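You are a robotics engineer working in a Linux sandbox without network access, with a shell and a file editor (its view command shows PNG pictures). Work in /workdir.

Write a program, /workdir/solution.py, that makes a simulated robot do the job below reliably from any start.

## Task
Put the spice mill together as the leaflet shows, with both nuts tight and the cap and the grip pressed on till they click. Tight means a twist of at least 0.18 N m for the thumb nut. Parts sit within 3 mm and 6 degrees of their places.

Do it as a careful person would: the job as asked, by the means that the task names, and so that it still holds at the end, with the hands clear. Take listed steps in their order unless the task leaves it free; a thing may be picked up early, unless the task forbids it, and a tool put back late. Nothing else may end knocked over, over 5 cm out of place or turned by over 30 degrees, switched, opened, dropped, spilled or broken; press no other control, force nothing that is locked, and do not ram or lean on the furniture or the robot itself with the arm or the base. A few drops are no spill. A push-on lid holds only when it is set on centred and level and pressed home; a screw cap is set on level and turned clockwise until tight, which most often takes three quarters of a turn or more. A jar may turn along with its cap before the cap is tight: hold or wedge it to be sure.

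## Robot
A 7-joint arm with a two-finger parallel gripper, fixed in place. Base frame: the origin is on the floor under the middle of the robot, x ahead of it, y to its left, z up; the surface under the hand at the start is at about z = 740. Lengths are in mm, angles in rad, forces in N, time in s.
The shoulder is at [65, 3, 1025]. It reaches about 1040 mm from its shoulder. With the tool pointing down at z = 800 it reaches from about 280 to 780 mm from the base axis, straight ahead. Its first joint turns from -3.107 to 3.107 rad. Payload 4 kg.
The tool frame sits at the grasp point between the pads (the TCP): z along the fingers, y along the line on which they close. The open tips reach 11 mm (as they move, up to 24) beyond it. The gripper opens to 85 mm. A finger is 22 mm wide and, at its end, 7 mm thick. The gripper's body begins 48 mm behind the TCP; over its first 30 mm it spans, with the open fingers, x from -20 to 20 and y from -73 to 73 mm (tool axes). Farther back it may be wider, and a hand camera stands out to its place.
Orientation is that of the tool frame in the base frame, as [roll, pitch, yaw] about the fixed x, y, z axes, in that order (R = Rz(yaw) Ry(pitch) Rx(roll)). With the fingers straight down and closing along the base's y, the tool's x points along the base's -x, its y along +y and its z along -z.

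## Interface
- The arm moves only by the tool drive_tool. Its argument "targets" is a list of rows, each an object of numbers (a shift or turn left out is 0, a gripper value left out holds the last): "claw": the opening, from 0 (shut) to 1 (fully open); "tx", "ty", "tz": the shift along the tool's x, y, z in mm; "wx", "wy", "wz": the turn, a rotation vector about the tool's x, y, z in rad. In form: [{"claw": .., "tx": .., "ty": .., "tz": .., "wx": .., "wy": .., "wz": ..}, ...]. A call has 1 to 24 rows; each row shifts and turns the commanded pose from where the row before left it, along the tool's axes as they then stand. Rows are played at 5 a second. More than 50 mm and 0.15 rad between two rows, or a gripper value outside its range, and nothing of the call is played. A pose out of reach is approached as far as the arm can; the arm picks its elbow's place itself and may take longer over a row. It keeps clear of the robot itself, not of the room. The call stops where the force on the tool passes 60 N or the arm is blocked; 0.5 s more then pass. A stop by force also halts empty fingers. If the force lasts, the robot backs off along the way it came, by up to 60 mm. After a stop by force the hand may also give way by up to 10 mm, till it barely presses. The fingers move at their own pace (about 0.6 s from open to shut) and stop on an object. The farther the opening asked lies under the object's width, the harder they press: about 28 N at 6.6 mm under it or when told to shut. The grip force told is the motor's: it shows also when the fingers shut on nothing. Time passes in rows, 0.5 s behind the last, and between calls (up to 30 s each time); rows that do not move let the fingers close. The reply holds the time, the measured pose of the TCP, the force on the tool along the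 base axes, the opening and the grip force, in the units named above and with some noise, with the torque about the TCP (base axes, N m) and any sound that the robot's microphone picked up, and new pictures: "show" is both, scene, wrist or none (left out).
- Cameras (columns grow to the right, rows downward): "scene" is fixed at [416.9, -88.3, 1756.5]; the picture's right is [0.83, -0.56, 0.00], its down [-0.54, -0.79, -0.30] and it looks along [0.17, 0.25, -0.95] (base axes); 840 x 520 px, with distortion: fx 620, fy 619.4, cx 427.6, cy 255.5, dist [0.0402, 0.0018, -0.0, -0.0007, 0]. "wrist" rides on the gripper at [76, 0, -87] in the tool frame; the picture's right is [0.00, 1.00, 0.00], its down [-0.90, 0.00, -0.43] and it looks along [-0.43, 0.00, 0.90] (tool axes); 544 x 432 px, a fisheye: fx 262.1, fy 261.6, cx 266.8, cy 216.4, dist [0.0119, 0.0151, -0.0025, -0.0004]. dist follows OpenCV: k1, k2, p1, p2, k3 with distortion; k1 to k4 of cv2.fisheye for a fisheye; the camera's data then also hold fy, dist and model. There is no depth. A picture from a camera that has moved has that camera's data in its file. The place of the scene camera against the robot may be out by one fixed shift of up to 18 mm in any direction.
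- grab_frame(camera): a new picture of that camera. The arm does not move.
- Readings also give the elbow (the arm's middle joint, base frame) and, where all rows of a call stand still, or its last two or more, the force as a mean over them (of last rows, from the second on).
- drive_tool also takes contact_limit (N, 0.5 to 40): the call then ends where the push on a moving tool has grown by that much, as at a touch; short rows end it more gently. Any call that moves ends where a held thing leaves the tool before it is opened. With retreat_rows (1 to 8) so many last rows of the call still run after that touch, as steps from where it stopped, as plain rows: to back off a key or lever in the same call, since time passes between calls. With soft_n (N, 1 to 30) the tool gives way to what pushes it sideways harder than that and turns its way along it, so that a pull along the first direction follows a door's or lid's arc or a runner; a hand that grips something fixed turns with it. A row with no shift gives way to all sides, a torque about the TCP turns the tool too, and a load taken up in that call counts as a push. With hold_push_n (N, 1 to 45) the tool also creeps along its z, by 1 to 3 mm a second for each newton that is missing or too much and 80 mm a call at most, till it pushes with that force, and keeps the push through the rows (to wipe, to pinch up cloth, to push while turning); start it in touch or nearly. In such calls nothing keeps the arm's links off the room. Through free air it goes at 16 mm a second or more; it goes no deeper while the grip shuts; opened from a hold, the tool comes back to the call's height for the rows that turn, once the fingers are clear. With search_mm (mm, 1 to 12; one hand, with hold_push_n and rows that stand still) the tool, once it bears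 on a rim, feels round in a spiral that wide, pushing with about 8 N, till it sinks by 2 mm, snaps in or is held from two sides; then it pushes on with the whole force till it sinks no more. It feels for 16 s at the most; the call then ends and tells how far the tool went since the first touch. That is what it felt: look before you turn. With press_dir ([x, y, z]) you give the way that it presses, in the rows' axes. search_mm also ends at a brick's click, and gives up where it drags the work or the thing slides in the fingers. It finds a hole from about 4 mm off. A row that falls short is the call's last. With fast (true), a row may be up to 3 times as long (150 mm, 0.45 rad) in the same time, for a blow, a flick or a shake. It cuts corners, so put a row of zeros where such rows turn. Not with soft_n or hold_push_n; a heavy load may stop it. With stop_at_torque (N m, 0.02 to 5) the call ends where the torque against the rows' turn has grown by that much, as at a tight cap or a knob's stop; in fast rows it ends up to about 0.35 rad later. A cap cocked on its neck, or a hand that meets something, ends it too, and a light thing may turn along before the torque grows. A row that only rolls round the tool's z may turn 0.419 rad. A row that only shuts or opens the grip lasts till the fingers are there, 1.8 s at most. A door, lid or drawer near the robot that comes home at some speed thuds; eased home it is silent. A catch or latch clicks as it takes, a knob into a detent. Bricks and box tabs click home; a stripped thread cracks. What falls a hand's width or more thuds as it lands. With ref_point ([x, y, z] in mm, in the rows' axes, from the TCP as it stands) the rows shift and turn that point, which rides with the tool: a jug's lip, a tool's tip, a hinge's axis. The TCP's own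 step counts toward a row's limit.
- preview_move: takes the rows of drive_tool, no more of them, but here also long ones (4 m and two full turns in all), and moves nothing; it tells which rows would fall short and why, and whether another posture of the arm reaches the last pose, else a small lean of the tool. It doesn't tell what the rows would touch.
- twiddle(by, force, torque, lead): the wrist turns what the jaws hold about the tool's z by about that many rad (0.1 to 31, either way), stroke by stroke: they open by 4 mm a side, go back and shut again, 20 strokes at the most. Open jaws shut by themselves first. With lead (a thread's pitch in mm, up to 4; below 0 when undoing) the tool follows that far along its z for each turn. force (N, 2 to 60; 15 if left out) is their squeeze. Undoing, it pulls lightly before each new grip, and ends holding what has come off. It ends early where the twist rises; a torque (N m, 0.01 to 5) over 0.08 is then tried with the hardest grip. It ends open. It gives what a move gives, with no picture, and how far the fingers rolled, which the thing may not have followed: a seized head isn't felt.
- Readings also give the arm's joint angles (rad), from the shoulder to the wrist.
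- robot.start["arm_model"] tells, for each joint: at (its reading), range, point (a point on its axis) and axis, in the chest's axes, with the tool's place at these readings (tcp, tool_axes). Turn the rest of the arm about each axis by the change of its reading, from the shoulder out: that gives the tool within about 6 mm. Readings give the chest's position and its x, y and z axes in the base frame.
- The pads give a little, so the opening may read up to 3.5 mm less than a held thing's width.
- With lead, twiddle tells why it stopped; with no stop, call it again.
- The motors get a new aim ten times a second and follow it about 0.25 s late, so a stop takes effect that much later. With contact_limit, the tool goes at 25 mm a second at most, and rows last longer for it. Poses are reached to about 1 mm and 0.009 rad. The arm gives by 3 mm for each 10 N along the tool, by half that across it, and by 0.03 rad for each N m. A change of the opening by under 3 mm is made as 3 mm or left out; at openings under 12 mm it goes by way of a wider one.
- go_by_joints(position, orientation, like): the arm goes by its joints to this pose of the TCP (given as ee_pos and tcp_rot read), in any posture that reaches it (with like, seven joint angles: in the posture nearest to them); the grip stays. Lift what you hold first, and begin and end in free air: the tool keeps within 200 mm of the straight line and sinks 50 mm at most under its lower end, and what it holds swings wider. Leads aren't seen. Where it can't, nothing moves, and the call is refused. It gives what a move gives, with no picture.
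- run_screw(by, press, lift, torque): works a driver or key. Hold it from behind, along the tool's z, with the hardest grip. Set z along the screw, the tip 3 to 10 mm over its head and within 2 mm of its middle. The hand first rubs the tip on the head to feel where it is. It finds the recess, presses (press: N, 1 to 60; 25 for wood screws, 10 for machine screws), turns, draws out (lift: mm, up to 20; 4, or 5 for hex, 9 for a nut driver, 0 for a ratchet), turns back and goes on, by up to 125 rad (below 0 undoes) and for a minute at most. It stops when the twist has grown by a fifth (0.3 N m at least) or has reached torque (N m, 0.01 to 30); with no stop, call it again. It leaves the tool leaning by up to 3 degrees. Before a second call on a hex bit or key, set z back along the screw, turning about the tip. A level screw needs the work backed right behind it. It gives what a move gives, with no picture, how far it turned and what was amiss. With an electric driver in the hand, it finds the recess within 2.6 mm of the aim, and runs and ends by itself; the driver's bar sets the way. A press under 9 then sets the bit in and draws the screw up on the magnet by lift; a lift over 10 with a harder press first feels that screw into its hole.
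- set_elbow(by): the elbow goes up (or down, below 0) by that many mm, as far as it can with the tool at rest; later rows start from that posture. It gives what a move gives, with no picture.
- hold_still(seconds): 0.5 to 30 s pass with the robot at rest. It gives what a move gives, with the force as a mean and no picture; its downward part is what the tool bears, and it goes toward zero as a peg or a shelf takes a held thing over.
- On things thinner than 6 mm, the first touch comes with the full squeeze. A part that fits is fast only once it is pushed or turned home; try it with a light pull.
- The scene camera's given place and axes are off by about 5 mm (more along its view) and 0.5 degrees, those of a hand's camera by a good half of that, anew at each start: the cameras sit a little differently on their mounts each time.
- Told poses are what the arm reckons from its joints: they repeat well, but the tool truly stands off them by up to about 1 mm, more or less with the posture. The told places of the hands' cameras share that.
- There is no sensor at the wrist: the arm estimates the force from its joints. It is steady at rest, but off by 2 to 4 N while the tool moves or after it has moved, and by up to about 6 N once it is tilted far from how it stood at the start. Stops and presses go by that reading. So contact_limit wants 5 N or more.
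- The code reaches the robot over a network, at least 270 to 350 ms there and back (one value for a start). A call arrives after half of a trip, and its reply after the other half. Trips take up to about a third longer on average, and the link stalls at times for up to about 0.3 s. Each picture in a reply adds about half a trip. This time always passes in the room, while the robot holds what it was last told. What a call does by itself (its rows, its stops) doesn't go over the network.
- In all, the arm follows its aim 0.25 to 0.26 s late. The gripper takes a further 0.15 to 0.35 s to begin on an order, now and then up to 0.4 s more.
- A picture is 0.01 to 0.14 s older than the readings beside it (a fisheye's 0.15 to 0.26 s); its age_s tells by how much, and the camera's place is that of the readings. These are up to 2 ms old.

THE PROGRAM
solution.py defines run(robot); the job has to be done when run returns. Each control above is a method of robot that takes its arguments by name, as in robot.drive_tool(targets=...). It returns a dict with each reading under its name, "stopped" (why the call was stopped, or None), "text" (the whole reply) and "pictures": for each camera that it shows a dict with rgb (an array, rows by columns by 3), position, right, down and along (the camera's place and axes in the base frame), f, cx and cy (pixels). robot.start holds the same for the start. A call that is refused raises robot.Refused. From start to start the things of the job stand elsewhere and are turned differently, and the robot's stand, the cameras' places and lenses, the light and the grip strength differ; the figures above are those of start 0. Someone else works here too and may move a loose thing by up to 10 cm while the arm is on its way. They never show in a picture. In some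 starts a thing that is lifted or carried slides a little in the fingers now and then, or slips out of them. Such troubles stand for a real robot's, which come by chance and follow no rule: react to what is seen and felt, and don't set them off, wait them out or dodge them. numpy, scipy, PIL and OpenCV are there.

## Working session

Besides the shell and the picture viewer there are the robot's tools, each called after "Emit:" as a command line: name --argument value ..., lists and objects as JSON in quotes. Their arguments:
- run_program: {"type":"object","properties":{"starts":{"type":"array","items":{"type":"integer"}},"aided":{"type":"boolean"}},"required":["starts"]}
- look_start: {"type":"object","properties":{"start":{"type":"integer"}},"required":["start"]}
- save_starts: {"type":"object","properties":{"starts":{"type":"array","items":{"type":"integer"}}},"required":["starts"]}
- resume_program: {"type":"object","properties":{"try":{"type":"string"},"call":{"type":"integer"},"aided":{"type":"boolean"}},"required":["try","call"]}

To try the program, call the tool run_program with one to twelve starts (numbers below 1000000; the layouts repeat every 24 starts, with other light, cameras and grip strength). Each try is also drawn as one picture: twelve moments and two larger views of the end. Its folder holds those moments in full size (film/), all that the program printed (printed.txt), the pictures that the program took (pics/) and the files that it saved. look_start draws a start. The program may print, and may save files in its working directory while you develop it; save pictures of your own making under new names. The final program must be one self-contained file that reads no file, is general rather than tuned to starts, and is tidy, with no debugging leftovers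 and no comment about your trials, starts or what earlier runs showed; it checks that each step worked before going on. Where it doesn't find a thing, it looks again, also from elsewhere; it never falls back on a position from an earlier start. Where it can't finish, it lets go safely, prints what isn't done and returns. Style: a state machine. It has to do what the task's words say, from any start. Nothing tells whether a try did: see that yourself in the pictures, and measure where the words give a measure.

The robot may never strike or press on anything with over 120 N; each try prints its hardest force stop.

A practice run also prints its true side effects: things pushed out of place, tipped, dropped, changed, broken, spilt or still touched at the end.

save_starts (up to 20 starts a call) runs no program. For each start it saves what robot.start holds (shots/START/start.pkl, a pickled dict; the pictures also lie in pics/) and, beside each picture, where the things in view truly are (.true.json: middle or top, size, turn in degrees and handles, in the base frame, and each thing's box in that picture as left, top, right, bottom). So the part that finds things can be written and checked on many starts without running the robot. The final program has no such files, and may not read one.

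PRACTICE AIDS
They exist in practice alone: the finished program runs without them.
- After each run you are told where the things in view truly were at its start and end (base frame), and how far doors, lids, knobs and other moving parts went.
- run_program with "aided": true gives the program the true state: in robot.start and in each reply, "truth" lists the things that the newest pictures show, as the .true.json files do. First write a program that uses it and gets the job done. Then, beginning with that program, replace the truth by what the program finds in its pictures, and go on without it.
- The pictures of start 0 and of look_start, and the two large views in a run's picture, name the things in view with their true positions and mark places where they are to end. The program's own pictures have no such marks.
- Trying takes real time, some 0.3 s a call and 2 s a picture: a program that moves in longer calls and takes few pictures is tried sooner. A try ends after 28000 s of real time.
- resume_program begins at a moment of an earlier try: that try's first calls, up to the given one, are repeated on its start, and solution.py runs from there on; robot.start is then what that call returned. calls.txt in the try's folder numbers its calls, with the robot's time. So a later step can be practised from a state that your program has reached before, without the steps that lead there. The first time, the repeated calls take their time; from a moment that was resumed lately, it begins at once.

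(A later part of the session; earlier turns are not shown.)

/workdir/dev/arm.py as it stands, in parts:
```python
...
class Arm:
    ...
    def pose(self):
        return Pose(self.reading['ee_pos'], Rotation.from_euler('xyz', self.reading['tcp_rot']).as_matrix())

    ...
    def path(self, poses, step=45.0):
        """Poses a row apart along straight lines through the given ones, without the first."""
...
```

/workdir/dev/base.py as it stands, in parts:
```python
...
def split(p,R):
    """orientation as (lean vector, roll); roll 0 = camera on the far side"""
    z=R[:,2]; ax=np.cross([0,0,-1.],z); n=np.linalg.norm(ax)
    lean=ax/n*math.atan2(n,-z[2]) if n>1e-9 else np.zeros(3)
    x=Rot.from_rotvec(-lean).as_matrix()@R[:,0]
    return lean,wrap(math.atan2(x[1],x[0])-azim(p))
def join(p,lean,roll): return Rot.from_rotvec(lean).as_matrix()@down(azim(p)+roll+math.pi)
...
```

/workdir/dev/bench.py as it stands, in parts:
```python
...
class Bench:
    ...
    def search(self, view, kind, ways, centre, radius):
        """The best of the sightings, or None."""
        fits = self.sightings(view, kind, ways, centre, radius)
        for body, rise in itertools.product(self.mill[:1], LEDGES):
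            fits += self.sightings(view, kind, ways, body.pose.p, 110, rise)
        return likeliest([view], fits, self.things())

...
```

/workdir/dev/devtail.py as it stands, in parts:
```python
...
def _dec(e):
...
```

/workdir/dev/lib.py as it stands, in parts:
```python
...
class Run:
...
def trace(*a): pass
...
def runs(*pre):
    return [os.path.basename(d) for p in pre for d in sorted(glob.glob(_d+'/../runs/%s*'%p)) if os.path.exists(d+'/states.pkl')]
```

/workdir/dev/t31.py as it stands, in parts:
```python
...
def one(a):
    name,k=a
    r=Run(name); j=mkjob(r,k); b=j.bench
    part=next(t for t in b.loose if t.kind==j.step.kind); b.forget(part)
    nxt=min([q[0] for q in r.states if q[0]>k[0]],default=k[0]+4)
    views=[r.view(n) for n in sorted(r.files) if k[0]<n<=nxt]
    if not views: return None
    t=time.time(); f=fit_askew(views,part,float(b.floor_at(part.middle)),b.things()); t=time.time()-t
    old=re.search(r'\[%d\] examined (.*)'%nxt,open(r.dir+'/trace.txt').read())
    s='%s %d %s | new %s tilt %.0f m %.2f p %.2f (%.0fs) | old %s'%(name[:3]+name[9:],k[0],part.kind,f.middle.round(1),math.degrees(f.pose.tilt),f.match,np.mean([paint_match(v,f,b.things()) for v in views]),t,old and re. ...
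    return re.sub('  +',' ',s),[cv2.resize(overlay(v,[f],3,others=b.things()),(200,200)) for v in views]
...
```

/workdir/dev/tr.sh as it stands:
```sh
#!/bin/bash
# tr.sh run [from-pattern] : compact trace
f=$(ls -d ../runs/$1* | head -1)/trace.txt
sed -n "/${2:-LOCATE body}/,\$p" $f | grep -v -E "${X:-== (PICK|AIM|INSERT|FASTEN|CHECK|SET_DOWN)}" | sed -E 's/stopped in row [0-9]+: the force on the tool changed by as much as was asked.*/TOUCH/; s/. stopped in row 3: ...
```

Emit:
run_program --starts '[1,5,9,14]' --aided true

```text
start 1: the program ran to its end; ended at 1773 s after 446 calls; force stops 0; side effects: none; picture: runs/024_start1/film.png
truly, at the start (base frame, mm): spice mill body middle [455.0, 483.0, 792.0], turned 177.0 degrees; spice catcher middle [256.0, 728.0, 762.0], turned -42.0 degrees; mill deck middle [350.0, 773.0, 756.0], turned -42.0 degrees; grinding ring middle [274.0, 598.0, 755.0], turned -42.0 degrees; grinding spindle middle [338.0, 654.0, 805.0], turned -42.0 degrees; brass hopper middle [740.0, 380.0, 767.0], turned -43.0 degrees; hopper cover middle [635.0, 354.0, 750.0], turned -43.0 degrees; red collar middle [694.0, 300.0, 750.0], turned -43.0 degrees; crank arm middle [583.0, 286.0, 756.0], turned 101.0 degrees; thumb nut middle [169.0, 691.0, 752.0], turned -42.0 degrees; thumb nut middle [216.0, 650.0, 752.0], turned -42.0 degrees; spindle cap middle [738.0, 259.0, 753.0], turned -43.0 degrees; crank grip middle [700.0, 222.0, 759.0], turned -8.0 degrees
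truly, at the end (base frame, mm): spice mill body middle [368.0, 395.0, 792.0], turned -38.0 degrees; spice catcher middle [361.0, 385.0, 771.0], turned -38.0 degrees; mill deck middle [369.0, 396.0, 821.0], turned -38.0 degrees; grinding ring middle [370.0, 396.0, 822.0], turned 99.0 degrees; brass hopper middle [368.0, 396.0, 854.0], turned -38.0 degrees; hopper cover middle [369.0, 396.0, 881.0], turned -3.0 degrees; red collar middle [368.0, 396.0, 891.0], turned 72.0 degrees; crank arm middle [398.0, 372.0, 905.0], turned -39.0 degrees; thumb nut middle [315.0, 437.0, 843.0], turned -138.0 degrees; thumb nut middle [422.0, 353.0, 843.0], turned -112.0 degrees; spindle cap middle [369.0, 395.0, 915.0], turned -84.0 degrees; crank grip middle [428.0, 348.0, 920.0], turned 149.0 degrees; blue mill tray middle [678.0, 312.0, 746.0], turned -43.0 degrees; teal mill tray middle [289.0, 705.0, 749.0], turned -42.0 degrees
spice catcher: DROP the held thing left the tool
grinding ring: DROP the held thing left the tool
grinding ring: there is no way to take it
grinding ring: there is no way to take it
grinding ring: there is no way to take it
grinding ring: there is no way to take it
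grinding ring: there is no way to take it
grinding ring: there is no way to take it
grinding ring: the arm has come to a limit
grinding ring: it is not where it seemed to be
spindle: DROP the held thing left the tool
spindle: it is not where it seemed to be
hopper: DROP the held thing left the tool
second thumb nut: DROP the held thing left the tool
red collar: DROP the held thing left the tool
crank arm: DROP the held thing left the tool
spindle cap: DROP the held thing left the tool
crank grip: DROP the held thing left the tool
The mill is put together.

start 5: the program ran to its end; ended at 556 s after 165 calls; force stops 0; side effects: none; picture: runs/024_start5/film.png
truly, at the start (base frame, mm): spice mill body middle [612.0, -139.0, 792.0], turned -153.0 degrees; spice catcher middle [661.0, 185.0, 762.0], turned -95.0 degrees; mill deck middle [753.0, 138.0, 756.0], turned -95.0 degrees; grinding ring middle [567.0, 93.0, 755.0], turned -95.0 degrees; grinding spindle middle [651.0, 76.0, 805.0], turned -95.0 degrees; brass hopper middle [744.0, -370.0, 767.0], turned -90.0 degrees; hopper cover middle [654.0, -310.0, 750.0], turned -90.0 degrees; red collar middle [654.0, -390.0, 750.0], turned -90.0 degrees; crank arm middle [562.0, -329.0, 756.0], turned -90.0 degrees; thumb nut middle [579.0, 232.0, 752.0], turned -95.0 degrees; thumb nut middle [574.0, 170.0, 752.0], turned -95.0 degrees; spindle cap middle [654.0, -450.0, 753.0], turned -90.0 degrees; crank grip middle [623.0, -456.0, 758.0], turned 54.0 degrees
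truly, at the end (base frame, mm): spice mill body middle [569.0, -115.0, 792.0], turned -102.0 degrees; spice catcher middle [405.0, -282.0, 757.0], turned -130.0 degrees; mill deck middle [753.0, 138.0, 756.0], turned -95.0 degrees; grinding ring middle [567.0, 93.0, 755.0], turned -95.0 degrees; grinding spindle middle [651.0, 76.0, 805.0], turned -95.0 degrees; brass hopper middle [744.0, -370.0, 767.0], turned -90.0 degrees; hopper cover middle [654.0, -310.0, 750.0], turned -90.0 degrees; red collar middle [654.0, -390.0, 750.0], turned -90.0 degrees; crank arm middle [562.0, -329.0, 756.0], turned -90.0 degrees; thumb nut middle [579.0, 232.0, 752.0], turned -95.0 degrees; thumb nut middle [574.0, 170.0, 752.0], turned -95.0 degrees; spindle cap middle [654.0, -450.0, 753.0], turned -90.0 degrees; crank grip middle [623.0, -456.0, 758.0], turned 54.0 degrees; blue mill tray middle [652.0, -370.0, 746.0], turned -90.0 degrees
body: DROP the held thing left the tool
spice catcher: DROP the held thing left the tool
spice catcher: it does not go in
spice catcher: the mill cannot be made out
spice catcher: the mill cannot be made out
spice catcher: the mill cannot be made out
spice catcher: the mill cannot be made out
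spice catcher: the mill cannot be made out
spice catcher: the mill cannot be made out
spice catcher: the mill cannot be made out
spice catcher: the mill cannot be made out
spice catcher: the mill cannot be made out
spice catcher: the mill cannot be made out
spice catcher: the mill cannot be made out
Not done: spice catcher, deck, grinding ring, spindle, hopper, first thumb nut, second thumb nut, hopper cover, red collar, crank arm, spindle cap, crank grip

start 9: the program ran to its end; ended at 591 s after 167 calls; force stops 0; side effects: none; picture: runs/024_start9/film.png
truly, at the start (base frame, mm): spice mill body middle [574.0, -469.0, 792.0], turned -150.0 degrees; spice catcher middle [770.0, -245.0, 762.0], turned -135.0 degrees; mill deck middle [810.0, -341.0, 756.0], turned -135.0 degrees; grinding ring middle [639.0, -255.0, 755.0], turned -135.0 degrees; grinding spindle middle [692.0, -322.0, 805.0], turned -135.0 degrees; brass hopper middle [441.0, -682.0, 767.0], turned -135.0 degrees; hopper cover middle [420.0, -576.0, 750.0], turned -135.0 degrees; red collar middle [363.0, -632.0, 750.0], turned -135.0 degrees; crank arm middle [322.0, -560.0, 756.0], turned -146.0 degrees; thumb nut middle [737.0, -156.0, 752.0], turned -135.0 degrees; thumb nut middle [694.0, -200.0, 752.0], turned -135.0 degrees; spindle cap middle [321.0, -675.0, 753.0], turned -135.0 degrees; crank grip middle [255.0, -516.0, 753.0], turned -10.0 degrees
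truly, at the end (base frame, mm): spice mill body middle [444.0, -314.0, 792.0], turned -129.0 degrees; spice catcher middle [435.0, -307.0, 771.0], turned -129.0 degrees; mill deck middle [444.0, -314.0, 821.0], turned -129.0 degrees; grinding ring middle [317.0, -226.0, 750.0], turned -124.0 degrees; grinding spindle middle [692.0, -322.0, 805.0], turned -135.0 degrees; brass hopper middle [441.0, -682.0, 767.0], turned -135.0 degrees; hopper cover middle [420.0, -576.0, 750.0], turned -135.0 degrees; red collar middle [363.0, -632.0, 750.0], turned -135.0 degrees; crank arm middle [322.0, -560.0, 756.0], turned -146.0 degrees; thumb nut middle [737.0, -156.0, 752.0], turned -135.0 degrees; thumb nut middle [690.0, -196.0, 752.0], turned -138.0 degrees; spindle cap middle [321.0, -675.0, 753.0], turned -135.0 degrees; crank grip middle [255.0, -516.0, 753.0], turned -10.0 degrees
body: DROP the held thing left the tool
spice catcher: DROP the held thing left the tool
deck: DROP the held thing left the tool
grinding ring: DROP the held thing left the tool
grinding ring: there is no way to take it
grinding ring: there is no way to take it
grinding ring: there is no way to take it
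grinding ring: there is no way to take it
grinding ring: there is no way to take it
grinding ring: there is no way to take it
grinding ring: there is no way to take it
grinding ring: there is no way to take it
grinding ring: there is no way to take it
grinding ring: there is no way to take it
grinding ring: there is no way to take it
grinding ring: there is no way to take it
Not done: grinding ring, spindle, hopper, first thumb nut, second thumb nut, hopper cover, red collar, crank arm, spindle cap, crank grip

start 14: the program ran to its end; ended at 2229 s after 615 calls; force stops 0; side effects: none; picture: runs/024_start14/film.png
truly, at the start (base frame, mm): spice mill body middle [706.0, 28.0, 792.0], turned -28.0 degrees; spice catcher middle [664.0, 338.0, 762.0], turned -94.0 degrees; mill deck middle [757.0, 291.0, 756.0], turned -94.0 degrees; grinding ring middle [572.0, 244.0, 755.0], turned -94.0 degrees; grinding spindle middle [656.0, 228.0, 805.0], turned -94.0 degrees; brass hopper middle [752.0, -216.0, 767.0], turned -90.0 degrees; hopper cover middle [662.0, -156.0, 750.0], turned -90.0 degrees; red collar middle [661.0, -236.0, 750.0], turned -90.0 degrees; crank arm middle [570.0, -174.0, 756.0], turned -90.0 degrees; thumb nut middle [581.0, 383.0, 752.0], turned -94.0 degrees; thumb nut middle [577.0, 321.0, 752.0], turned -94.0 degrees; spindle cap middle [661.0, -296.0, 753.0], turned -90.0 degrees; crank grip middle [560.0, -435.0, 753.0], turned 106.0 degrees; teal mill tray middle [666.0, 297.0, 749.0], turned -94.0 degrees
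truly, at the end (base frame, mm): spice mill body middle [566.0, 43.0, 792.0], turned -87.0 degrees; spice catcher middle [554.0, 42.0, 771.0], turned -87.0 degrees; mill deck middle [567.0, 43.0, 821.0], turned -87.0 degrees; grinding ring middle [568.0, 43.0, 822.0], turned -107.0 degrees; grinding spindle middle [567.0, 43.0, 856.0], turned -39.0 degrees; brass hopper middle [567.0, 43.0, 854.0], turned -87.0 degrees; hopper cover middle [567.0, 43.0, 881.0], turned -171.0 degrees; red collar middle [497.0, 135.0, 752.0], turned -59.0 degrees; crank arm middle [570.0, -174.0, 756.0], turned -90.0 degrees; thumb nut middle [570.0, -25.0, 843.0], turned 134.0 degrees; thumb nut middle [563.0, 111.0, 843.0], turned -143.0 degrees; spindle cap middle [661.0, -296.0, 753.0], turned -90.0 degrees; crank grip middle [560.0, -435.0, 753.0], turned 106.0 degrees; teal mill tray middle [666.0, 297.0, 749.0], turned -94.0 degrees
body: DROP the held thing left the tool
spice catcher: DROP the held thing left the tool
grinding ring: DROP the held thing left the tool
hopper: DROP the held thing left the tool
first thumb nut: stopped in row 6: the held thing left the tool; the commanded pose is now the measured one
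first thumb nut: DROP the held thing left the tool
first thumb nut: stopped in row 7: the held thing left the tool; the commanded pose is now the measured one
second thumb nut: it has shifted in the fingers
second thumb nut: it has shifted in the fingers
second thumb nut: DROP the held thing left the tool
second thumb nut: stopped in row 3: the held thing left the tool; the commanded pose is now the measured one
hopper cover: DROP the held thing left the tool
hopper cover: it is not home
hopper cover: it is not where it seemed to be
hopper cover: it is not home
hopper cover: it is not home
hopper cover: it is not home
hopper cover: it is not home
hopper cover: it is not home
hopper cover: it is not home
red collar: DROP the held thing left the tool
red collar: the mill has been moved
red collar: the mill has been moved
red collar: math domain error
red collar: something is in the way of the fingers
red collar: the arm has come to a limit
red collar: the arm has come to a limit
red collar: something is in the way of the fingers
red collar: something is in the way of the fingers
red collar: the arm has come to a limit
red collar: the arm has come to a limit
red collar: something is in the way of the fingers
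red collar: the arm has come to a limit
Not done: red collar, crank arm, spindle cap, crank grip
```

```bash
cd /workdir/dev; X='search [a-z]+ (\(|None)|leg |== (PICK|AIM|INSERT|CHECK|SET_DOWN|RECOVER)' W=170 ./tr.sh 024_start1/ "DROP ring" 2>/dev/null | head -5; ls ../runs | tail -5; X='search [a-z]+ (\(|None)|leg |== (PICK|AIM|INSERT|CHECK|SET_DOWN|RECOVER)' W=170 ./tr.sh 024_start1 "DROP ring" | head -70
```

```text
023_start220
024_start1
024_start14
024_start5
024_start9
[71] DROP ring AIM [337. 355. 866.] [0. -51. 125.]
[71] stopped: drive_tool DROP the held thing left the tool
[71] SETBACK DROP the held thing left the tool 
[74] == LOCATE grinding ring t=265 cpu=59 mb=520
[74] == SURVEY grinding ring t=265 cpu=59 mb=520
[75] TRUTH [([389.0, 288.0, 759.0], 160)]
[75] == LOCATE grinding ring t=268 cpu=69 mb=520
[75] == EXAMINE grinding ring t=268 cpu=69 mb=520
[78] examined 3 [389.21 287.2 758.31] [2.29 0.16 -5.19] -119.14 155.92 0.47
[78] SETBACK there is no way to take it 
[80] == LOCATE grinding ring t=299 cpu=74 mb=520
[80] == EXAMINE grinding ring t=299 cpu=74 mb=520
[84] examined 3 [388.66 287.54 758.55] [-0.55 0.34 0.24] -80.52 158.31 0.48
[84] SETBACK there is no way to take it 
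[86] == LOCATE grinding ring t=322 cpu=79 mb=520
[86] == EXAMINE grinding ring t=322 cpu=79 mb=520
[90] examined 3 [388.71 287.64 759. ] [0.05 0.11 0.46] 102.24 159.87 0.48
[90] SETBACK there is no way to take it 
[92] == LOCATE grinding ring t=346 cpu=84 mb=520
[92] == EXAMINE grinding ring t=346 cpu=84 mb=520
[96] examined 3 [388.86 287.53 759.03] [0.15 -0.11 0.03] 104.18 159.94 0.49
[96] SETBACK there is no way to take it 
[98] == LOCATE grinding ring t=369 cpu=88 mb=520
[98] == EXAMINE grinding ring t=369 cpu=88 mb=520
[102] examined 3 [389.13 287.51 758.87] [0.28 -0.03 -0.16] 106.15 158.91 0.48
[102] SETBACK there is no way to take it 
[104] == LOCATE grinding ring t=393 cpu=93 mb=520
[104] == EXAMINE grinding ring t=393 cpu=93 mb=520
[108] examined 3 [388.89 287.64 758.8 ] [-0.24 0.13 -0.07] -49.30 157.93 0.50
[108] SETBACK there is no way to take it 
[110] == LOCATE grinding ring t=416 cpu=98 mb=520
[110] == EXAMINE grinding ring t=416 cpu=98 mb=520
[114] examined 3 [388.84 287.66 759.24] [-0.05 0.02 0.44] -39.46 160.54 0.48
[114] grasp [375.31 286.18 770.17] ([0.05 -1.03 0. ], -1.05) 72 True ([0.42 0.59 0. ], -1.11)
[118] closed [0.12 -0. -0.08] 52.80 43.50 (-1.70, 0.10, 0.10)
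[120] load [-0.3 -0.55 -1.24] [0.01 -0.07 0.01] 0.49
[122] down -5.17 (2.00, -2.80, 2.50)
[124] TRUTH [([502.0, 199.0, 750.0], 0)]
[124] == LOCATE grinding ring t=463 cpu=102 mb=520
[124] == EXAMINE grinding ring t=463 cpu=102 mb=520
[127] SETBACK the arm has come to a limit 
[131] == LOCATE grinding ring t=494 cpu=102 mb=520
[131] == EXAMINE grinding ring t=494 cpu=102 mb=520
[134] examined 3 [484.23 218.99 793.91] [32.96 -6.42 26.91] -79.26 105.30 0.17
[134] SETBACK it is not where it seemed to be 
[136] == LOCATE grinding ring t=513 cpu=105 mb=520
[136] == SURVEY grinding ring t=513 cpu=105 mb=520
[137] == LOCATE grinding ring t=517 cpu=113 mb=520
[137] == EXAMINE grinding ring t=517 cpu=113 mb=520
[140] examined 3 [501.94 199.14 750.73] [0.32 0.11 0.77] -22.18 0.41 0.71
[140] grasp [501.94 199.06 772.39] ([0. 0. 0.], -0.02) 72 False ([-0.01 0. 0. ], -0.00)
[144] closed [-0.65 -0. 1.01] 52.80 43.30 (0.10, -1.20, 3.70)
[146] load [0.24 0.44 0.08] [-0. 0.01 -0. ] 0.53
[146] mill [368.07 395.32 740.11] [0.25 0.62 -0.08] 0.13 0.62
[146] guide [0.12 0.67 82.12] 0.05 0.70
[150] in 0.54 [0.06 0.27 72.35] (-1.00, 0.20, 1.90) TOUCH
[152] TRUTH [([368.0, 395.0, 822.0], 0)]
[152] mill [367.76 394.81 740.04] [-0.32 -0.51 -0.07] 0.05 0.66
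[152] check [0.02 0.72 72. ] 0.49 44.96 0.67 (0.67, 0.63, 0.38, 0.24, 0.23)
[152] == LOCATE spindle t=569 cpu=116 mb=520
[153] close [337.46 653.43 804.55] [-0.52 -0.12 -0.03] -41.80 0.00 0.71
[153] grasp [336.98 652.48 824.75] ([0.07 -0.04 0. ], -0.07) 27.80 False ([0.07 -0.03 0. ], 0.26)
[157] closed [0.35 0. -0.22] 10.00 43.20 (-0.80, -0.90, 1.30)
[159] DROP spindle AIM [338. 355. 925.] [1. -50. 185.]
[159] stopped: drive_tool DROP the held thing left the tool
[159] SETBACK DROP the held thing left the tool 
[162] == LOCATE spindle t=595 cpu=117 mb=520
[162] == SURVEY spindle t=595 cpu=117 mb=520
[163] TRUTH [([205.0, 243.0, 749.0], 96)]
[163] == LOCATE spindle t=598 cpu=128 mb=520
```

```bash
cd /workdir/dev; X='search [a-z]+ (\(|None)|leg |== (PICK|AIM|INSERT|CHECK|SET_DOWN|RECOVER)' W=170 ./tr.sh 024_start5 "DROP drawer" | head -50; echo; X='search [a-z]+ (\(|None)|leg |== (PICK|AIM|INSERT|CHECK|SET_DOWN|RECOVER)' W=170 ./tr.sh 024_start9 "DROP ring" | head -20
```

```text
[35] DROP drawer INSERT [447. -87. 785.] [-1. -100. 45.]
[35] stopped: drive_tool DROP the held thing left the tool
[35] SETBACK DROP the held thing left the tool 
[38] load [-1.39 0.12 -0.25] [-0. 0. 0.] 0.31
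[38] mill [544.11 -110.8 740.22] [0.05 -0.1 -0. ] 0.03 0.59
[43] in 46.81 [0. -49.8 16.2] (-2.10, 0.40, 2.00) TOUCH
[44] search [1.8, -2.9, 8.4] [-0.09 -48.05 23.65]
[47] in 39.38 [0.38 -43.66 22.27] (-0.40, 0.70, 0.80) TOUCH
[48] search [5.7, -0.3, 6.9] [-2.92 -38.34 29.72]
[50] in 27.37 [-0.81 -31.51 30.41] (0.00, 0.30, -0.30) TOUCH
[51] search [3.7, -1.5, -0.2] [-2.83 -27.36 30.54]
[53] in 22.34 [-3.81 -26.73 31.58] (-1.60, -1.90, -0.10) TOUCH
[53] SETBACK it does not go in 
[55] load [-0.34 0.19 4.9 ] [-0. 0. 0.] 0.20
[57] down -3.23 (-0.10, 1.00, 2.00)
[59] TRUTH [([399.0, -263.0, 757.0], 0)]
[59] == LOCATE spice catcher t=241 cpu=47 mb=518
[59] == EXAMINE spice catcher t=241 cpu=47 mb=518
[62] examined 3 [400.73 -263.6 757.02] [1.08 0.73 -10.63] -127.56 1.23 0.58
[62] grasp [373.44 -242.63 770.09] ([-0.13 -0.18 0. ], 0.00) 35.50 False ([-0.04 -0.19 0. ], -0.00)
[66] closed [0.02 0. 0.02] 17.70 42.80 (0.90, -0.30, 0.70)
[68] load [-1.16 1.54 -0.07] [-0. -0.01 0.01] 0.46
[68] mill [543.68 -111.02 740.22] [-0.43 -0.22 0. ] -0.37 0.17
[68] mill again [543.68 -111.02 740.22] 0.17
[68] SETBACK the mill cannot be made out 
[70] load [0.02 -0.14 -0.19] [-0.01 0. -0. ] 0.42
[70] mill [543.96 -110.78 740.21] [-0.15 0.03 -0.01] -0.33 0.18
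[70] mill again [546.95 -106.47 740.19] 0.20
[70] SETBACK the mill cannot be made out 
[72] load [0.49 -0.11 0.15] [-0. -0. -0.] 0.44
[74] down -0.98 (1.10, -0.90, 1.80)
[76] TRUTH [([408.0, -280.0, 757.0], 0)]
[76] == LOCATE spice catcher t=298 cpu=60 mb=518
[76] == EXAMINE spice catcher t=298 cpu=60 mb=518
[79] examined 3 [409.01 -281.39 757.09] [1.07 0.34 -0.44] -129.27 0.55 0.57
[79] grasp [382.38 -259.65 770.63] ([-0.14 -0.17 0. ], -0.01) 35.50 False ([-0.05 -0.21 0. ], -0.00)
[83] closed [0.16 -0. -0.1 ] 17.70 42.80 (0.60, -0.70, 0.80)
[85] load [-0.86 -0.64 2.61] [0. 0.01 -0. ] 0.51
[85] mill [544.01 -110.96 740.21] [-0.1 -0.15 -0.01] -0.34 0.17
[85] mill again [546.68 -104.18 740.21] 0.18
[85] SETBACK the mill cannot be made out 
[87] load [-0.34 -0.3 -0.01] [-0. -0. -0.] 0.51
[87] mill [543.98 -110.92 740.2 ] [-0.13 -0.12 -0.01] -0.40 0.17
[87] mill again [551.21 -118.16 740.21] 0.18
[87] SETBACK the mill cannot be made out 
[89] load [0.6 0.02 0.03] [-0. 0. 0.] 0.50
[92] down -3.62 (2.40, -1.20, 3.00)
[94] TRUTH [([406.0, -282.0, 757.0], 0)]
[94] == LOCATE spice catcher t=352 cpu=68 mb=518
[94] == EXAMINE spice catcher t=352 cpu=68 mb=518

[82] DROP ring AIM [405. -281. 866.] [-1. -50. 125.]
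[82] stopped: drive_tool DROP the held thing left the tool
[82] SETBACK DROP the held thing left the tool 
[85] == LOCATE grinding ring t=320 cpu=93 mb=519
[85] == SURVEY grinding ring t=320 cpu=93 mb=519
[86] TRUTH [([317.0, -226.0, 750.0], 180)]
[86] == LOCATE grinding ring t=322 cpu=102 mb=519
[86] == EXAMINE grinding ring t=322 cpu=102 mb=519
[89] examined 3 [315.62 -225.2 751.6 ] [-0.13 -0.21 1.58] -176.69 177.48 0.42
[89] SETBACK there is no way to take it 
[91] == LOCATE grinding ring t=352 cpu=107 mb=519
[91] == EXAMINE grinding ring t=352 cpu=107 mb=519
[95] examined 3 [315.73 -225.01 751.01] [0.11 0.19 -0.59] 176.89 178.14 0.42
[95] SETBACK there is no way to take it 
[97] == LOCATE grinding ring t=373 cpu=111 mb=519
[97] == EXAMINE grinding ring t=373 cpu=111 mb=519
[101] examined 3 [315.61 -225.17 750.91] [-0.12 -0.16 -0.1 ] -174.29 178.47 0.42
[101] SETBACK there is no way to take it 
[103] == LOCATE grinding ring t=395 cpu=115 mb=519
[103] == EXAMINE grinding ring t=395 cpu=115 mb=519
```

```bash
cd /workdir/dev; X='search [a-z]+ (\(|None)|leg |== (PICK|AIM|INSERT|CHECK|SET_DOWN|RECOVER|LOCATE)' W=170 ./tr.sh 024_start14 "DROP cover" | head -150
```

```text
[381] DROP cover INSERT [560. 43. 949.] [-1. -8. 210.]
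[381] stopped: drive_tool DROP the held thing left the tool
[381] SETBACK DROP the held thing left the tool 
[385] TRUTH [([425.0, 50.0, 745.0], 180)]
[385] mill [567.75 41.88 739.75] [-0.23 -0.83 -0. ] -0.37 0.86
[385] check [-2. -1.05 135.75] 0.34 120.37 0.17 (0.17, 0.19, 0.17, 0.18, 0.16, 0.16)
[385] SETBACK it is not home 
[387] == EXAMINE hopper cover t=1573 cpu=211 mb=519
[390] examined 3 [566.87 41.75 869.91] [0.01 -1.44 -10.64] -11.82 4.30 0.40
[390] SETBACK it is not where it seemed to be 
[392] == SURVEY hopper cover t=1593 cpu=215 mb=519
[395] == EXAMINE hopper cover t=1611 cpu=227 mb=519
[398] examined 3 [426.18 49.72 747.9 ] [-0.89 -0.29 2.91] 56.57 0.09 0.56
[398] grasp [426.17 49.73 763.63] ([-0. -0. 0.], 0.33) 76 False ([-0. -0. 0.], -0.02)
[402] closed [-0.33 0. 0.97] 56.40 29.30 (-0.40, 0.30, 1.00)
[404] load [-0.38 0.72 -0.4 ] [-0. 0.01 -0. ] 0.62
[404] mill [567.58 42.2 739.69] [-0.17 0.32 -0.06] -0.16 0.85
[404] guide [-0.14 -1.03 168.4 ] 179.43 0.38
[409] in 3.82 [0.19 -1.35 139.6 ] (-0.60, 0.50, -0.70) TOUCH
[410] search [0.0, 1.3, -2.3] [-1. -0.98 137. ]
[412] TRUTH [([566.0, 44.0, 881.0], 180)]
[412] lag [-0.82 3.81 -3.3 ] [-0. 0. 0.01] (0.00, 0.80, -0.40) 557.60
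[412] mill [566.83 42.5 739.67] [-0.75 0.31 -0.02] 0.10 0.80
[412] check [-0.58 0.89 141.31] 1.51 119.88 0.42 (0.25, 0.40, 0.42, 0.15, 0.17, 0.15)
[412] SETBACK it is not home 
[414] == EXAMINE hopper cover t=1684 cpu=231 mb=519
[417] examined 3 [566.71 43.3 883.85] [-0.88 0.11 -2.12] -131.65 0.44 0.45
[417] grasp [566.7 43.41 899.61] ([-0.01 -0. 0. ], -0.03) 76 False ([-0. -0. 0.], -0.02)
[421] closed [-0.32 0. 0.19] 56.40 29.60 (-0.40, -0.70, 0.30)
[423] load [-0.61 0.28 0.03] [0. 0.01 -0. ] 0.62
[423] mill [567.96 42.23 739.7 ] [1.13 -0.27 0.03] -0.02 0.85
[423] guide [-0.49 -1.28 168.4 ] 179.45 0.34
[428] in 3.12 [-0.42 -1.47 139.72] (-0.80, 1.40, 0.00) None
[430] TRUTH [([566.0, 43.0, 881.0], 180)]
[430] mill [567.19 42.08 739.67] [-0.77 -0.14 -0.03] 0.06 0.73
[430] check [-0.45 0.95 141. ] 1.19 -45.07 0.40 (0.34, 0.39, 0.40, 0.17, 0.17, 0.16)
[430] SETBACK it is not home 
[432] == EXAMINE hopper cover t=1734 cpu=235 mb=519
[435] examined 3 [567.56 42.44 883.9 ] [-0.57 -0.13 -1.76] 40.80 0.34 0.46
[435] grasp [567.56 42.45 899.7 ] ([-0. -0. 0.], 0.11) 76 False ([-0. -0.01 0. ], -0.02)
[439] closed [0.18 -0. 0. ] 57.30 29.50 (0.20, -0.80, 0.60)
[441] load [-0.76 0.24 -0.06] [-0.01 0.01 0. ] 0.59
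[441] mill [567.7 42.48 739.68] [0.51 0.39 0. ] -0.07 0.81
[441] guide [-0.02 -1.7 168.4 ] 179.43 0.40
[446] in 3.19 [0.42 -1.9 139.5 ] (0.00, -1.20, 0.30) None
[448] TRUTH [([565.0, 42.0, 881.0], 180)]
[448] mill [567.19 42.38 739.64] [-0.51 -0.1 -0.03] 0.15 0.78
[448] check [0.54 -1.95 136.92] 1.55 119.86 0.36 (0.36, 0.40, 0.38, 0.17, 0.16, 0.12)
[448] SETBACK it is not home 
[450] == EXAMINE hopper cover t=1785 cpu=239 mb=519
[453] examined 3 [566.49 41.99 884.02] [0.32 -0.48 3.54] 39.44 0.11 0.48
[453] grasp [566.49 41.98 899.77] ([0. 0. 0.], 0.08) 76 False ([-0. -0. 0.], -0.02)
[457] closed [0.32 -0. 0.13] 58.00 29.80 (-0.10, 1.10, 1.80)
[459] load [-0.31 0.41 0.21] [-0. 0. 0.] 0.60
[459] mill [568.03 42.13 739.66] [0.83 -0.25 0.02] -0.03 0.88
[459] guide [0.34 -2.02 168.45] 179.43 0.43
[463] in 3.12 [-0.3 -2.37 138.96] (-0.40, -0.30, 0.40) TOUCH
[465] mill [567.15 42.26 739.63] [-0.87 0.13 -0.03] -0.12 0.82
[465] check [0.77 -2.02 136.96] 1.67 120.16 0.35 (0.35, 0.40, 0.40, 0.18, 0.17, 0.14)
[465] SETBACK it is not home 
[467] == EXAMINE hopper cover t=1834 cpu=242 mb=519
[470] examined 3 [566.55 41.75 883.94] [0.28 -0. 3.44] 36.33 0.25 0.49
[470] grasp [566.55 41.78 899.71] ([-0. -0. 0.], 0.03) 76 False ([-0. -0. 0.], -0.02)
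[474] closed [-0.23 -0. 0.69] 58.00 30.00 (-0.10, 0.10, 1.80)
[476] load [0.23 0.5 0.26] [-0. -0. -0.] 0.61
[476] mill [568.13 42.36 739.65] [0.97 0.09 0.02] -0.06 0.82
[476] guide [0.17 -2.17 168.84] 179.44 0.36
[481] in 2.89 [0.16 -1.31 139.92] (-0.10, -0.40, 0.90) None
[483] TRUTH [([567.0, 43.0, 881.0], 180)]
[483] mill [567.65 42.28 739.62] [-0.48 -0.07 -0.02] 0.09 0.77
[483] check [0.68 -1.48 137.11] 2.42 120.17 0.32 (0.32, 0.31, 0.31, 0.17, 0.16, 0.07)
[483] SETBACK it is not home 
[485] == EXAMINE hopper cover t=1884 cpu=245 mb=519
[488] examined 3 [567.58 42.09 884.1 ] [1.27 -0.03 3.34] 76.72 0.27 0.46
[488] grasp [567.58 42.1 899.88] ([-0. -0. 0.], -0.05) 76 False ([-0. 0.01 0. ], -0.02)
[492] closed [0.37 0. 0.92] 57.50 30.10 (0.30, 0.40, 2.30)
[494] load [-0.74 0.35 -0.21] [-0. 0. 0.] 0.56
[494] mill [568.28 42.33 739.65] [0.63 0.05 0.03] 0.07 0.71
[494] guide [0.07 -2.3 172.48] 179.45 0.35
[498] in 0.21 [-0.53 -1.79 140.83] (-0.70, -1.90, 3.30) None
[500] TRUTH [([566.0, 43.0, 881.0], 180)]
[500] mill [568.56 41.93 739.64] [0.28 -0.4 -0.01] 0.27 0.71
[500] check [-0.86 -3.29 144.22] 0.82 165.94 0.32 (0.32, 0.33, 0.32, 0.09, 0.07, 0.06)
[500] SETBACK it is not home 
[502] == EXAMINE hopper cover t=1934 cpu=248 mb=519
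[505] examined 3 [567.06 42.35 883.85] [0.47 0.34 0.57] 9.44 0.29 0.46
[506] close [661.56 -236.46 749.43] [-1.72 0.39 -0.01] 6.16 0.00 0.68
[506] grasp [661.56 -236.46 770.04] ([-0. 0. 0.], -0.04) 41.80 False ([-0. -0. 0.], -0.00)
[510] closed [-0.02 -0. 0.06] 22.30 29.70 (0.20, 0.70, 1.00)
[512] DROP collar AIM [625. -163. 797.] [205. 36. 59.]
[512] stopped: drive_tool DROP the held thing left the tool
[512] SETBACK DROP the held thing left the tool 
[515] == SURVEY red collar t=1974 cpu=252 mb=519
[516] TRUTH [([640.0, -191.0, 750.0], 0)]
[516] == EXAMINE red collar t=1976 cpu=254 mb=519
[519] examined 3 [640.21 -191.89 750.03] [-0.7 -0.33 0.59] 1.06 0.12 0.74
[519] grasp [640.2 -191.89 770.64] ([0. -0. 0.], 0.08) 41.80 False ([-0. -0. 0.], -0.00)
[523] closed [0.22 0. 0.16] 23.70 29.80 (0.80, 0.00, 1.20)
[525] load [-0.21 0.38 -2.35] [0. 0. 0.] 0.57
[525] mill [569.82 41.95 739.65] [1.26 0.02 0.01] -0.19 0.31
[525] mill again [575.75 48.62 734.23] 0.40
[525] SETBACK the mill has been moved 
[527] load [-0.31 -0.23 1.03] [-0. 0. 0.] 0.59
[529] down 0.48 (-2.50, -0.40, 0.80)
[531] TRUTH [([435.0, 201.0, 745.0], 0)]
[531] == EXAMINE red collar t=2027 cpu=258 mb=519
[534] examined 3 [435.42 200.95 745.69] [0.72 -0.53 0.63] 45.61 1.56 0.81
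[534] grasp [435.38 201.01 766.58] ([-0. -0. 0.], 0.04) 41.80 False ([-0.02 -0.01 0. ], 0.02)
[538] closed [-0.51 0. 0.02] 23.20 29.50 (0.10, -0.40, 2.30)
[540] load [0.03 0.36 -0.28] [0. -0. -0.] 0.64
[540] mill [575.6 47.94 734.23] [-0.15 -0.68 -0. ] 0.07 0.20
[540] mill again [588.4 47.7 697.71] 0.40
[540] SETBACK the mill has been moved 
[541] SETBACK math domain error Traceback (most recent call last): | File "solution.py", line 1355, in run | self.state = getattr(self, self.state.name.lower())() | ~~~~~
[543] load [-0.02 -0.34 -0.45] [-0. 0. 0.] 0.64
[546] down 13.10 (-0.20, -1.10, 1.00)
[548] TRUTH [([496.0, 135.0, 752.0], 48)]
[548] == EXAMINE red collar t=2076 cpu=262 mb=519
[551] examined 2 [496.98 134.26 753.24] [0.53 -6.69 7.59] -58.19 48.13 0.43
[551] grasp [499.67 140.25 775.12] ([-0.32 0.32 0. ], -0.06) 41.80 False ([-0.34 -0.19 0. ], 1.85)
[554] SETBACK something is in the way of the fingers 
[556] == EXAMINE red collar t=2107 cpu=266 mb=519
[557] SETBACK the arm has come to a limit 
[559] == EXAMINE red collar t=2113 cpu=267 mb=519
[560] SETBACK the arm has come to a limit 
[562] == EXAMINE red collar t=2116 cpu=267 mb=519
[565] examined 2 [496.6 134.12 753.16] [-0.38 -0.14 -0.08] 55.80 49.54 0.40
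[565] grasp [499.44 140.05 774.93] ([-0.31 0.34 0. ], -0.10) 41.80 False ([-0.39 -0.2 0. ], 1.82)
[568] SETBACK something is in the way of the fingers 
[570] == EXAMINE red collar t=2146 cpu=270 mb=519
[572] TRUTH [([496.0, 135.0, 752.0], 47)]
[574] examined 2 [496.81 134.05 752.35] [0.2 -0.07 -0.81] 53.98 46.53 0.41
[574] grasp [499.91 139.83 774.34] ([-0.3 0.34 0. ], -0.10) 41.80 False ([-0.36 -0.19 0. ], 1.82)
[579] SETBACK something is in the way of the fingers 
[581] == EXAMINE red collar t=2182 cpu=274 mb=519
[582] SETBACK the arm has come to a limit 
[584] == EXAMINE red collar t=2188 cpu=275 mb=519
[585] TRUTH [([497.0, 135.0, 752.0], 45)]
[585] SETBACK the arm has come to a limit 
[587] == EXAMINE red collar t=2192 cpu=275 mb=519
[590] examined 2 [497.11 134.16 752.94] [0.3 0.11 0.59] 53.57 44.76 0.41
[590] grasp [500.32 139.88 775.05] ([-0.3 0.34 0. ], -0.09) 41.80 False ([0.38 0.11 0. ], -1.28)
[593] SETBACK something is in the way of the fingers 
[595] == EXAMINE red collar t=2222 cpu=278 mb=519
[596] SETBACK the arm has come to a limit 
[596] == GIVE_UP red collar t=2225 cpu=279 mb=519
```

```bash
cd /workdir/dev; cat show.py zoom.py; S=1.3 C=2 python show.py 024_start14 397 504 525 540
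```

```text
"""show.py run n [n...] : overlay of the believed state on the pictures of these calls"""
from lib import *
import sys
r=Run(sys.argv[1]+'*'); ims=[]
scale=float(os.environ.get('S',1.5))
for n in map(int,sys.argv[2:]):
    v=r.view(n); st=r.state(n); j=st['job']; T=list(st['bench']['mill'])+[t for t in st['bench']['loose']]
    if j['held'] is not None and r.shots[n][2]<80: T.append(Thing(STEPS[len(st['bench']['mill'])].kind,v.tool@j['held']))
    im=overlay(v,[] if os.environ.get('RAW') else T,scale,False); cv2.putText(im,str(n),(5,25),0,0.8,(255,255,255),2); ims.append(im)
montage(ims,int(os.environ.get('C',2)),'m1.png')
"""zoom.py run x y z halfsize n [n...] : raw crops round a point"""
from lib import *
import sys
r=Run(sys.argv[1]+'*'); p=np.array(list(map(float,sys.argv[2:5]))); h=float(sys.argv[5]); ims=[]
size=int(os.environ.get('PX',330))
for n in (map(int,sys.argv[6:]) if sys.argv[6]!='from' else [k for k in sorted(r.files) if int(sys.argv[7])<=k<=int(sys.argv[8])]):
    v=r.view(n); u=v.pixels(p); w=h*v.scale(p); s=size/(2*w)
    M=np.array([[-s,0,size/2+s*u[0]],[0,-s,size/2+s*u[1]]])
    im=cv2.warpAffine(cv2.imread(r.files[n][:-4]+'png'),M,(size,size),flags=cv2.INTER_CUBIC)
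    cv2.putText(im,str(n),(25,25),0,0.7,(0,255,0),2); ims.append(im)
montage(ims,int(os.environ.get('C',4)),'m1.png')
```

View /workdir/dev/m1.png

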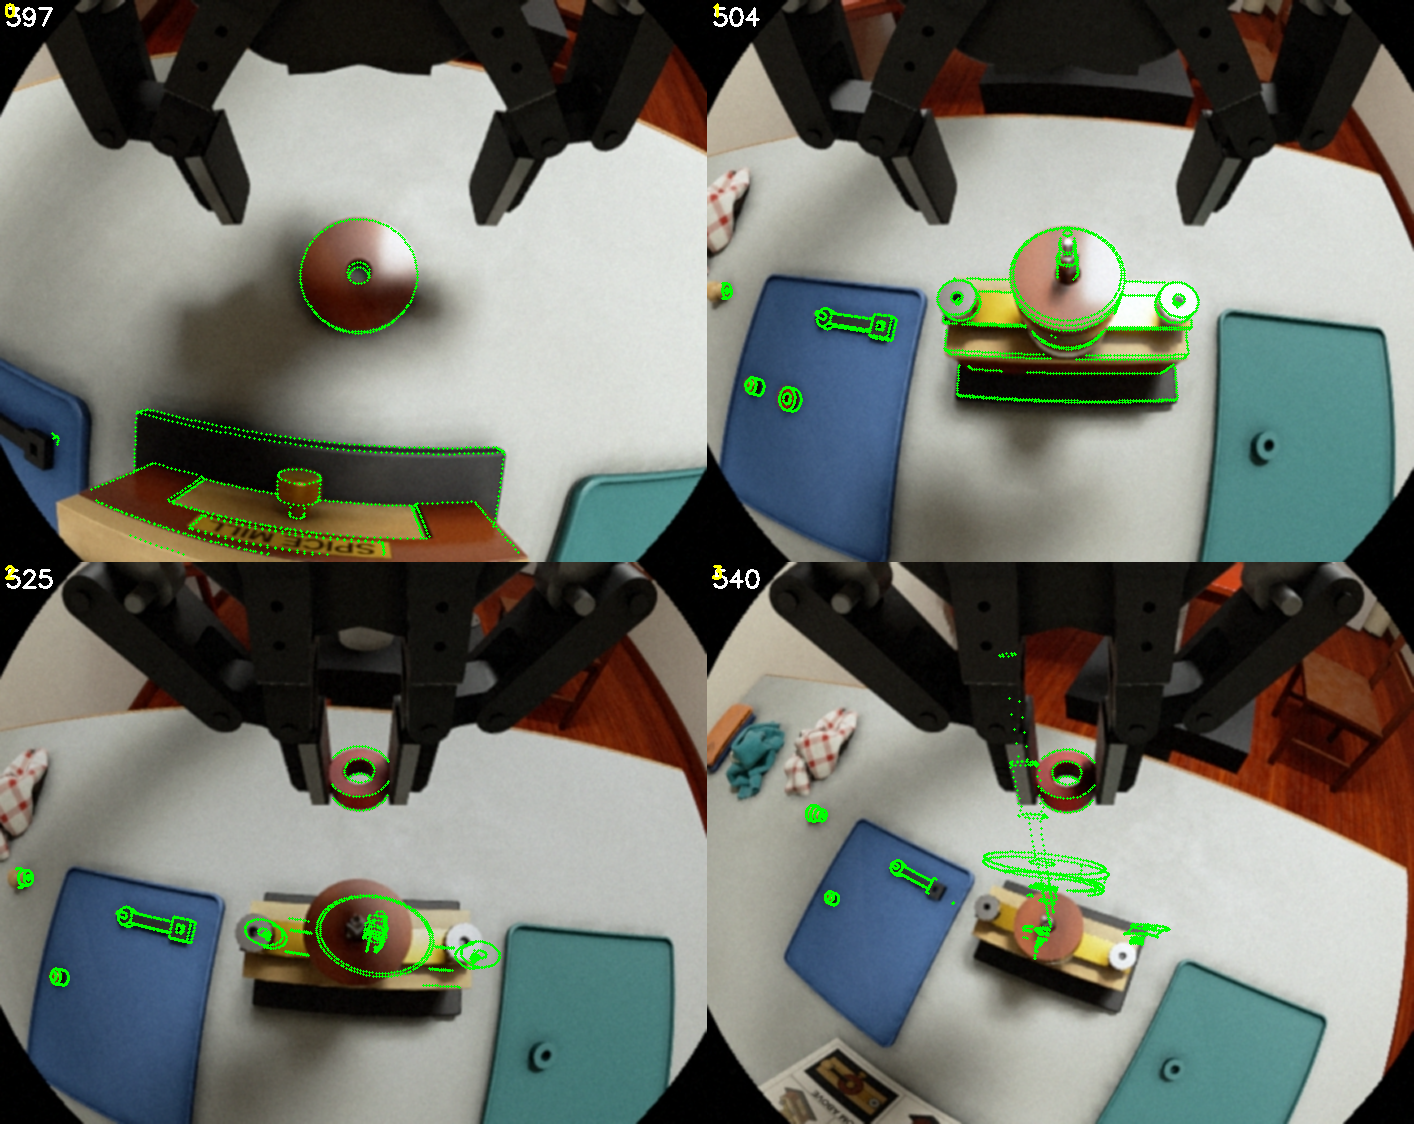

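```bash
cd /workdir/dev; cat > t35.py <<'E'
from lib import *
import re
for name in runs('022_start3','023','024_start14'):
    r=Run(name); ks=sorted(r.states); st=_dec(r.states[ks[-1]]); 
    if st['bench']['mill']: R=st['bench']['mill'][0].pose.R; print(name,'%.1e'%abs(R@R.T-np.eye(3)).max(),end='; ')
print()
for d in sorted(glob.glob('../runs/0*')):
    if not os.path.exists(d+'/trace.txt'): continue
    L=open(d+'/trace.txt').read().split('\n'); st=''
    for i,l in enumerate(L):
        if '] == ' in l: st=l
        if 'stopped' in l and 'left the tool' in l and 'DROP' not in l and 'SETBACK' not in l:
            n=int(l[1:l.index(']')]); nxt=next((x for x in L[i:i+40] if 'examined' in x),'')
            pos=''
            try:
                c=[x for x in open(d+'/calls.log') if x.startswith('[%d]'%n) or x.startswith('%d '%n)][0]; pos=re.search(r'\[[^\]]*\d+\.[^\]]*\]',c[6:])[0]
            except Exception as e: pass
            print(d[8:],n,' '.join(st.split()[2:5]),re.search(r'row \d+',l)[0],pos,'|',' '.join(nxt.split()[-2:]))
E
python t35.py; sed -n 30,32p ../runs/024_start14/calls.log | cut -c1-300
```

```text
[30] drive_tool {'show': 'wrist'} 10 -> time_s: 166.4 | ee_pos: [564.3, 40.8, 828.3] | tcp_rot: [3.14, 0.007, -1.491] | ft_force: [-0.5, 0.4, -19.7] | mean force: [-0.63, 0.27, -19.83] | moment: [0.0, -0.07, -0.12] | opening: 58.0 | grip_force: 29.1 | joint angles: [0.36, 0.731, 0.466, 1.609, -0.403
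[31] drive_tool {} 2 -> time_s: 170.1 | ee_pos: [563.8, 39.6, 818.4] | tcp_rot: [-3.136, 0.021, -1.491] | ft_force: [-1.3, 0.8, -18.1] | moment: [-0.05, -0.36, 0.02] | opening: 58.0 | grip_force: 30.2 | joint angles: [0.34, 0.74, 0.45, 1.628, -0.422, 0.867, -1.206] | elbow: [330.9, 89.9, 1334.2] | j
[32] drive_tool {'contact_limit': 12} 16 -> time_s: 174.0 | ee_pos: [563.0, 40.5, 806.1] | tcp_rot: [-3.131, 0.021, -1.491] | ft_force: [-1.5, -0.5, -14.5] | moment: [-0.03, -0.41, 0.0] | opening: 58.0 | grip_force: 29.7 | joint angles: [0.337, 0.756, 0.438, 1.646, -0.436, 0.829, -1.196] | elbow: [3Traceback (most recent call last):
  File "/workdir/dev/t35.py", line 4, in <module>
    r=Run(name); ks=sorted(r.states); st=_dec(r.states[ks[-1]]);
                                         ^^^^
NameError: name '_dec' is not defined
```

```bash
cd /workdir/dev; cat devtail.py; cat mk.py
```

```text
import pickle, base64, time as _time, copyreg
np.set_printoptions(precision=2, suppress=True, linewidth=200)
_LOG = []; _N = [0]; _JOB = [None]
def _fmt(a):
    if isinstance(a, (float, np.floating)): return '%.2f' % a
    if isinstance(a, (list, tuple)): return '(' + ', '.join(_fmt(x) for x in a) + ')'
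    if isinstance(a, str): return ' | '.join(l for l in a.split('\n') if not l.startswith(('chest', 'elbow', 'joints allow', 'tcp_rot', 'time_s', 'joint an')))
    return str(a)
def _enc(o):
    if isinstance(o, Thing): return ('T', o.kind, o.pose.p, o.pose.R, o.match)
    if isinstance(o, Pose): return ('P', o.p, o.R)
    if isinstance(o, State): return ('S', o.name)
    if isinstance(o, Step): return ('St', STEPS.index(o))
    if isinstance(o, (Plan, Grasp, Hold)): return ('N', type(o).__name__, [_enc(x) for x in o])
    if isinstance(o, list): return ('L', [_enc(x) for x in o if not isinstance(x, View)])
    if isinstance(o, collections.Counter): return ('C', [(_enc(k), v) for k, v in o.items()])
    if isinstance(o, dict): return ('D', {k: _enc(v) for k, v in o.items()})
    return ('V', o)
def _dec(e):
    t = e[0]
    if t == 'T': return Thing(e[1], Pose(e[2], e[3]), e[4])
    if t == 'P': return Pose(e[1], e[2])
    if t == 'S': return State[e[1]]
    if t == 'St': return STEPS[e[1]]
    if t == 'N': return globals()[e[1]](*[_dec(x) for x in e[2]])
    if t == 'L': return [_dec(x) for x in e[1]]
    if t == 'C': return collections.Counter({_dec(k): v for k, v in e[1]})
    if t == 'D': return {k: _dec(v) for k, v in e[1].items()}
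    return e[1]
_STATES = {}
def trace(*a):
    if isinstance(a[0], Job):
        j = _JOB[0] = a[0]
        _STATES[_N[0], j.state.name] = _enc(dict(job={k: v for k, v in vars(j).items() if k not in ('robot', 'arm', 'bench')}, bench=vars(j.bench),
                                   arm={k: v for k, v in vars(j.arm).items() if k not in ('robot', 'reading')}))
        a = ('== %s %s t=%.0f cpu=%.0f mb=%d' % (j.state.name, j.step.name, j.arm.reading['time_s'], _time.process_time(), __import__('resource').getrusage(0).ru_maxrss / 1024),)
    with open('trace.txt', 'a') as f: f.write('[%d] ' % _N[0] + ' '.join(_fmt(x) for x in a) + '\n')
class _Spy:
    def __init__(s, r): s.r = r; s.start = r.start; s.Refused = r.Refused; s.shots = {}; s.truth = {}
    def __getattr__(s, name):
        def f(**k):
            if AIDED and name == 'drive_tool' and 0: k.setdefault('show', 'wrist')
            _N[0] += 1
            if _N[0] > MAX_CALLS: raise RuntimeError('too many calls')
            r = getattr(s.r, name)(**k)
            if 'wrist' in r.get('pictures', {}): s.shots[_N[0]] = (r['ee_pos'], r['tcp_rot'], r['opening'], r['pictures']['wrist']['position'])
            if 'truth' in r and r.get('pictures'): s.truth[_N[0]] = r['truth']
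            if r.get('stopped') and 'as much as was asked' not in r['stopped']: trace('stopped:', name, r['stopped'])
            if 'heard' in r['text']: trace('heard:', repr(r.get('heard')))
            with open('calls.log', 'a') as g: g.write('[%d] %s %s %s -> %s\n' % (_N[0], name, {a: b for a, b in k.items() if a != 'targets'}, len(k.get('targets', ())), r['text'].replace('\n', ' | ')))
            return r
        return f
AIDED = False
MAX_CALLS = 460
def run(robot):
    spy = _Spy(robot)
    try:
        if RESUME:
            n, e = pickle.loads(base64.b64decode(RESUME)); st = _dec(e); _N[0] = n
            spy.start = dict(robot.start); spy.start['arm_model'] = {'point': [[60, 0, 0], [60, 0, 0]]}
            job = Job(spy); vars(job).update(st['job']); vars(job.bench).update(st['bench']); vars(job.arm).update(st['arm'])
        else:
            job = Job(spy)
        job.run()
    finally:
        pickle.dump((_STATES, spy.shots, spy.truth), open('states.pkl', 'wb'))
import sys,pickle,base64,glob,re
src=''.join(open(f).read() for f in ('geo0.py','parts.py','sight.py','arm.py','bench.py','job.py'))
if sys.argv[1:2]==['final']:
    src=''.join(l for l in src.splitlines(True) if not l.lstrip().startswith('trace('))
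else:
    res=''
    if len(sys.argv)>2 and sys.argv[1]!='exp':
        S=pickle.load(open(glob.glob('../runs/%s*/states.pkl'%sys.argv[1])[0],'rb'))[0]
        keys=[k for k in S if k[0]==int(sys.argv[2]) and (len(sys.argv)<4 or k[1]==sys.argv[3])]; print(keys)
        res=base64.b64encode(pickle.dumps((keys[0][0],S[keys[0]]))).decode()
    src+='\nRESUME=%r\n'%res+open('devtail.py').read()
if sys.argv[1:2]==['exp']: src+=open(sys.argv[2]).read()
open('../solution.py','w').write(src)
```

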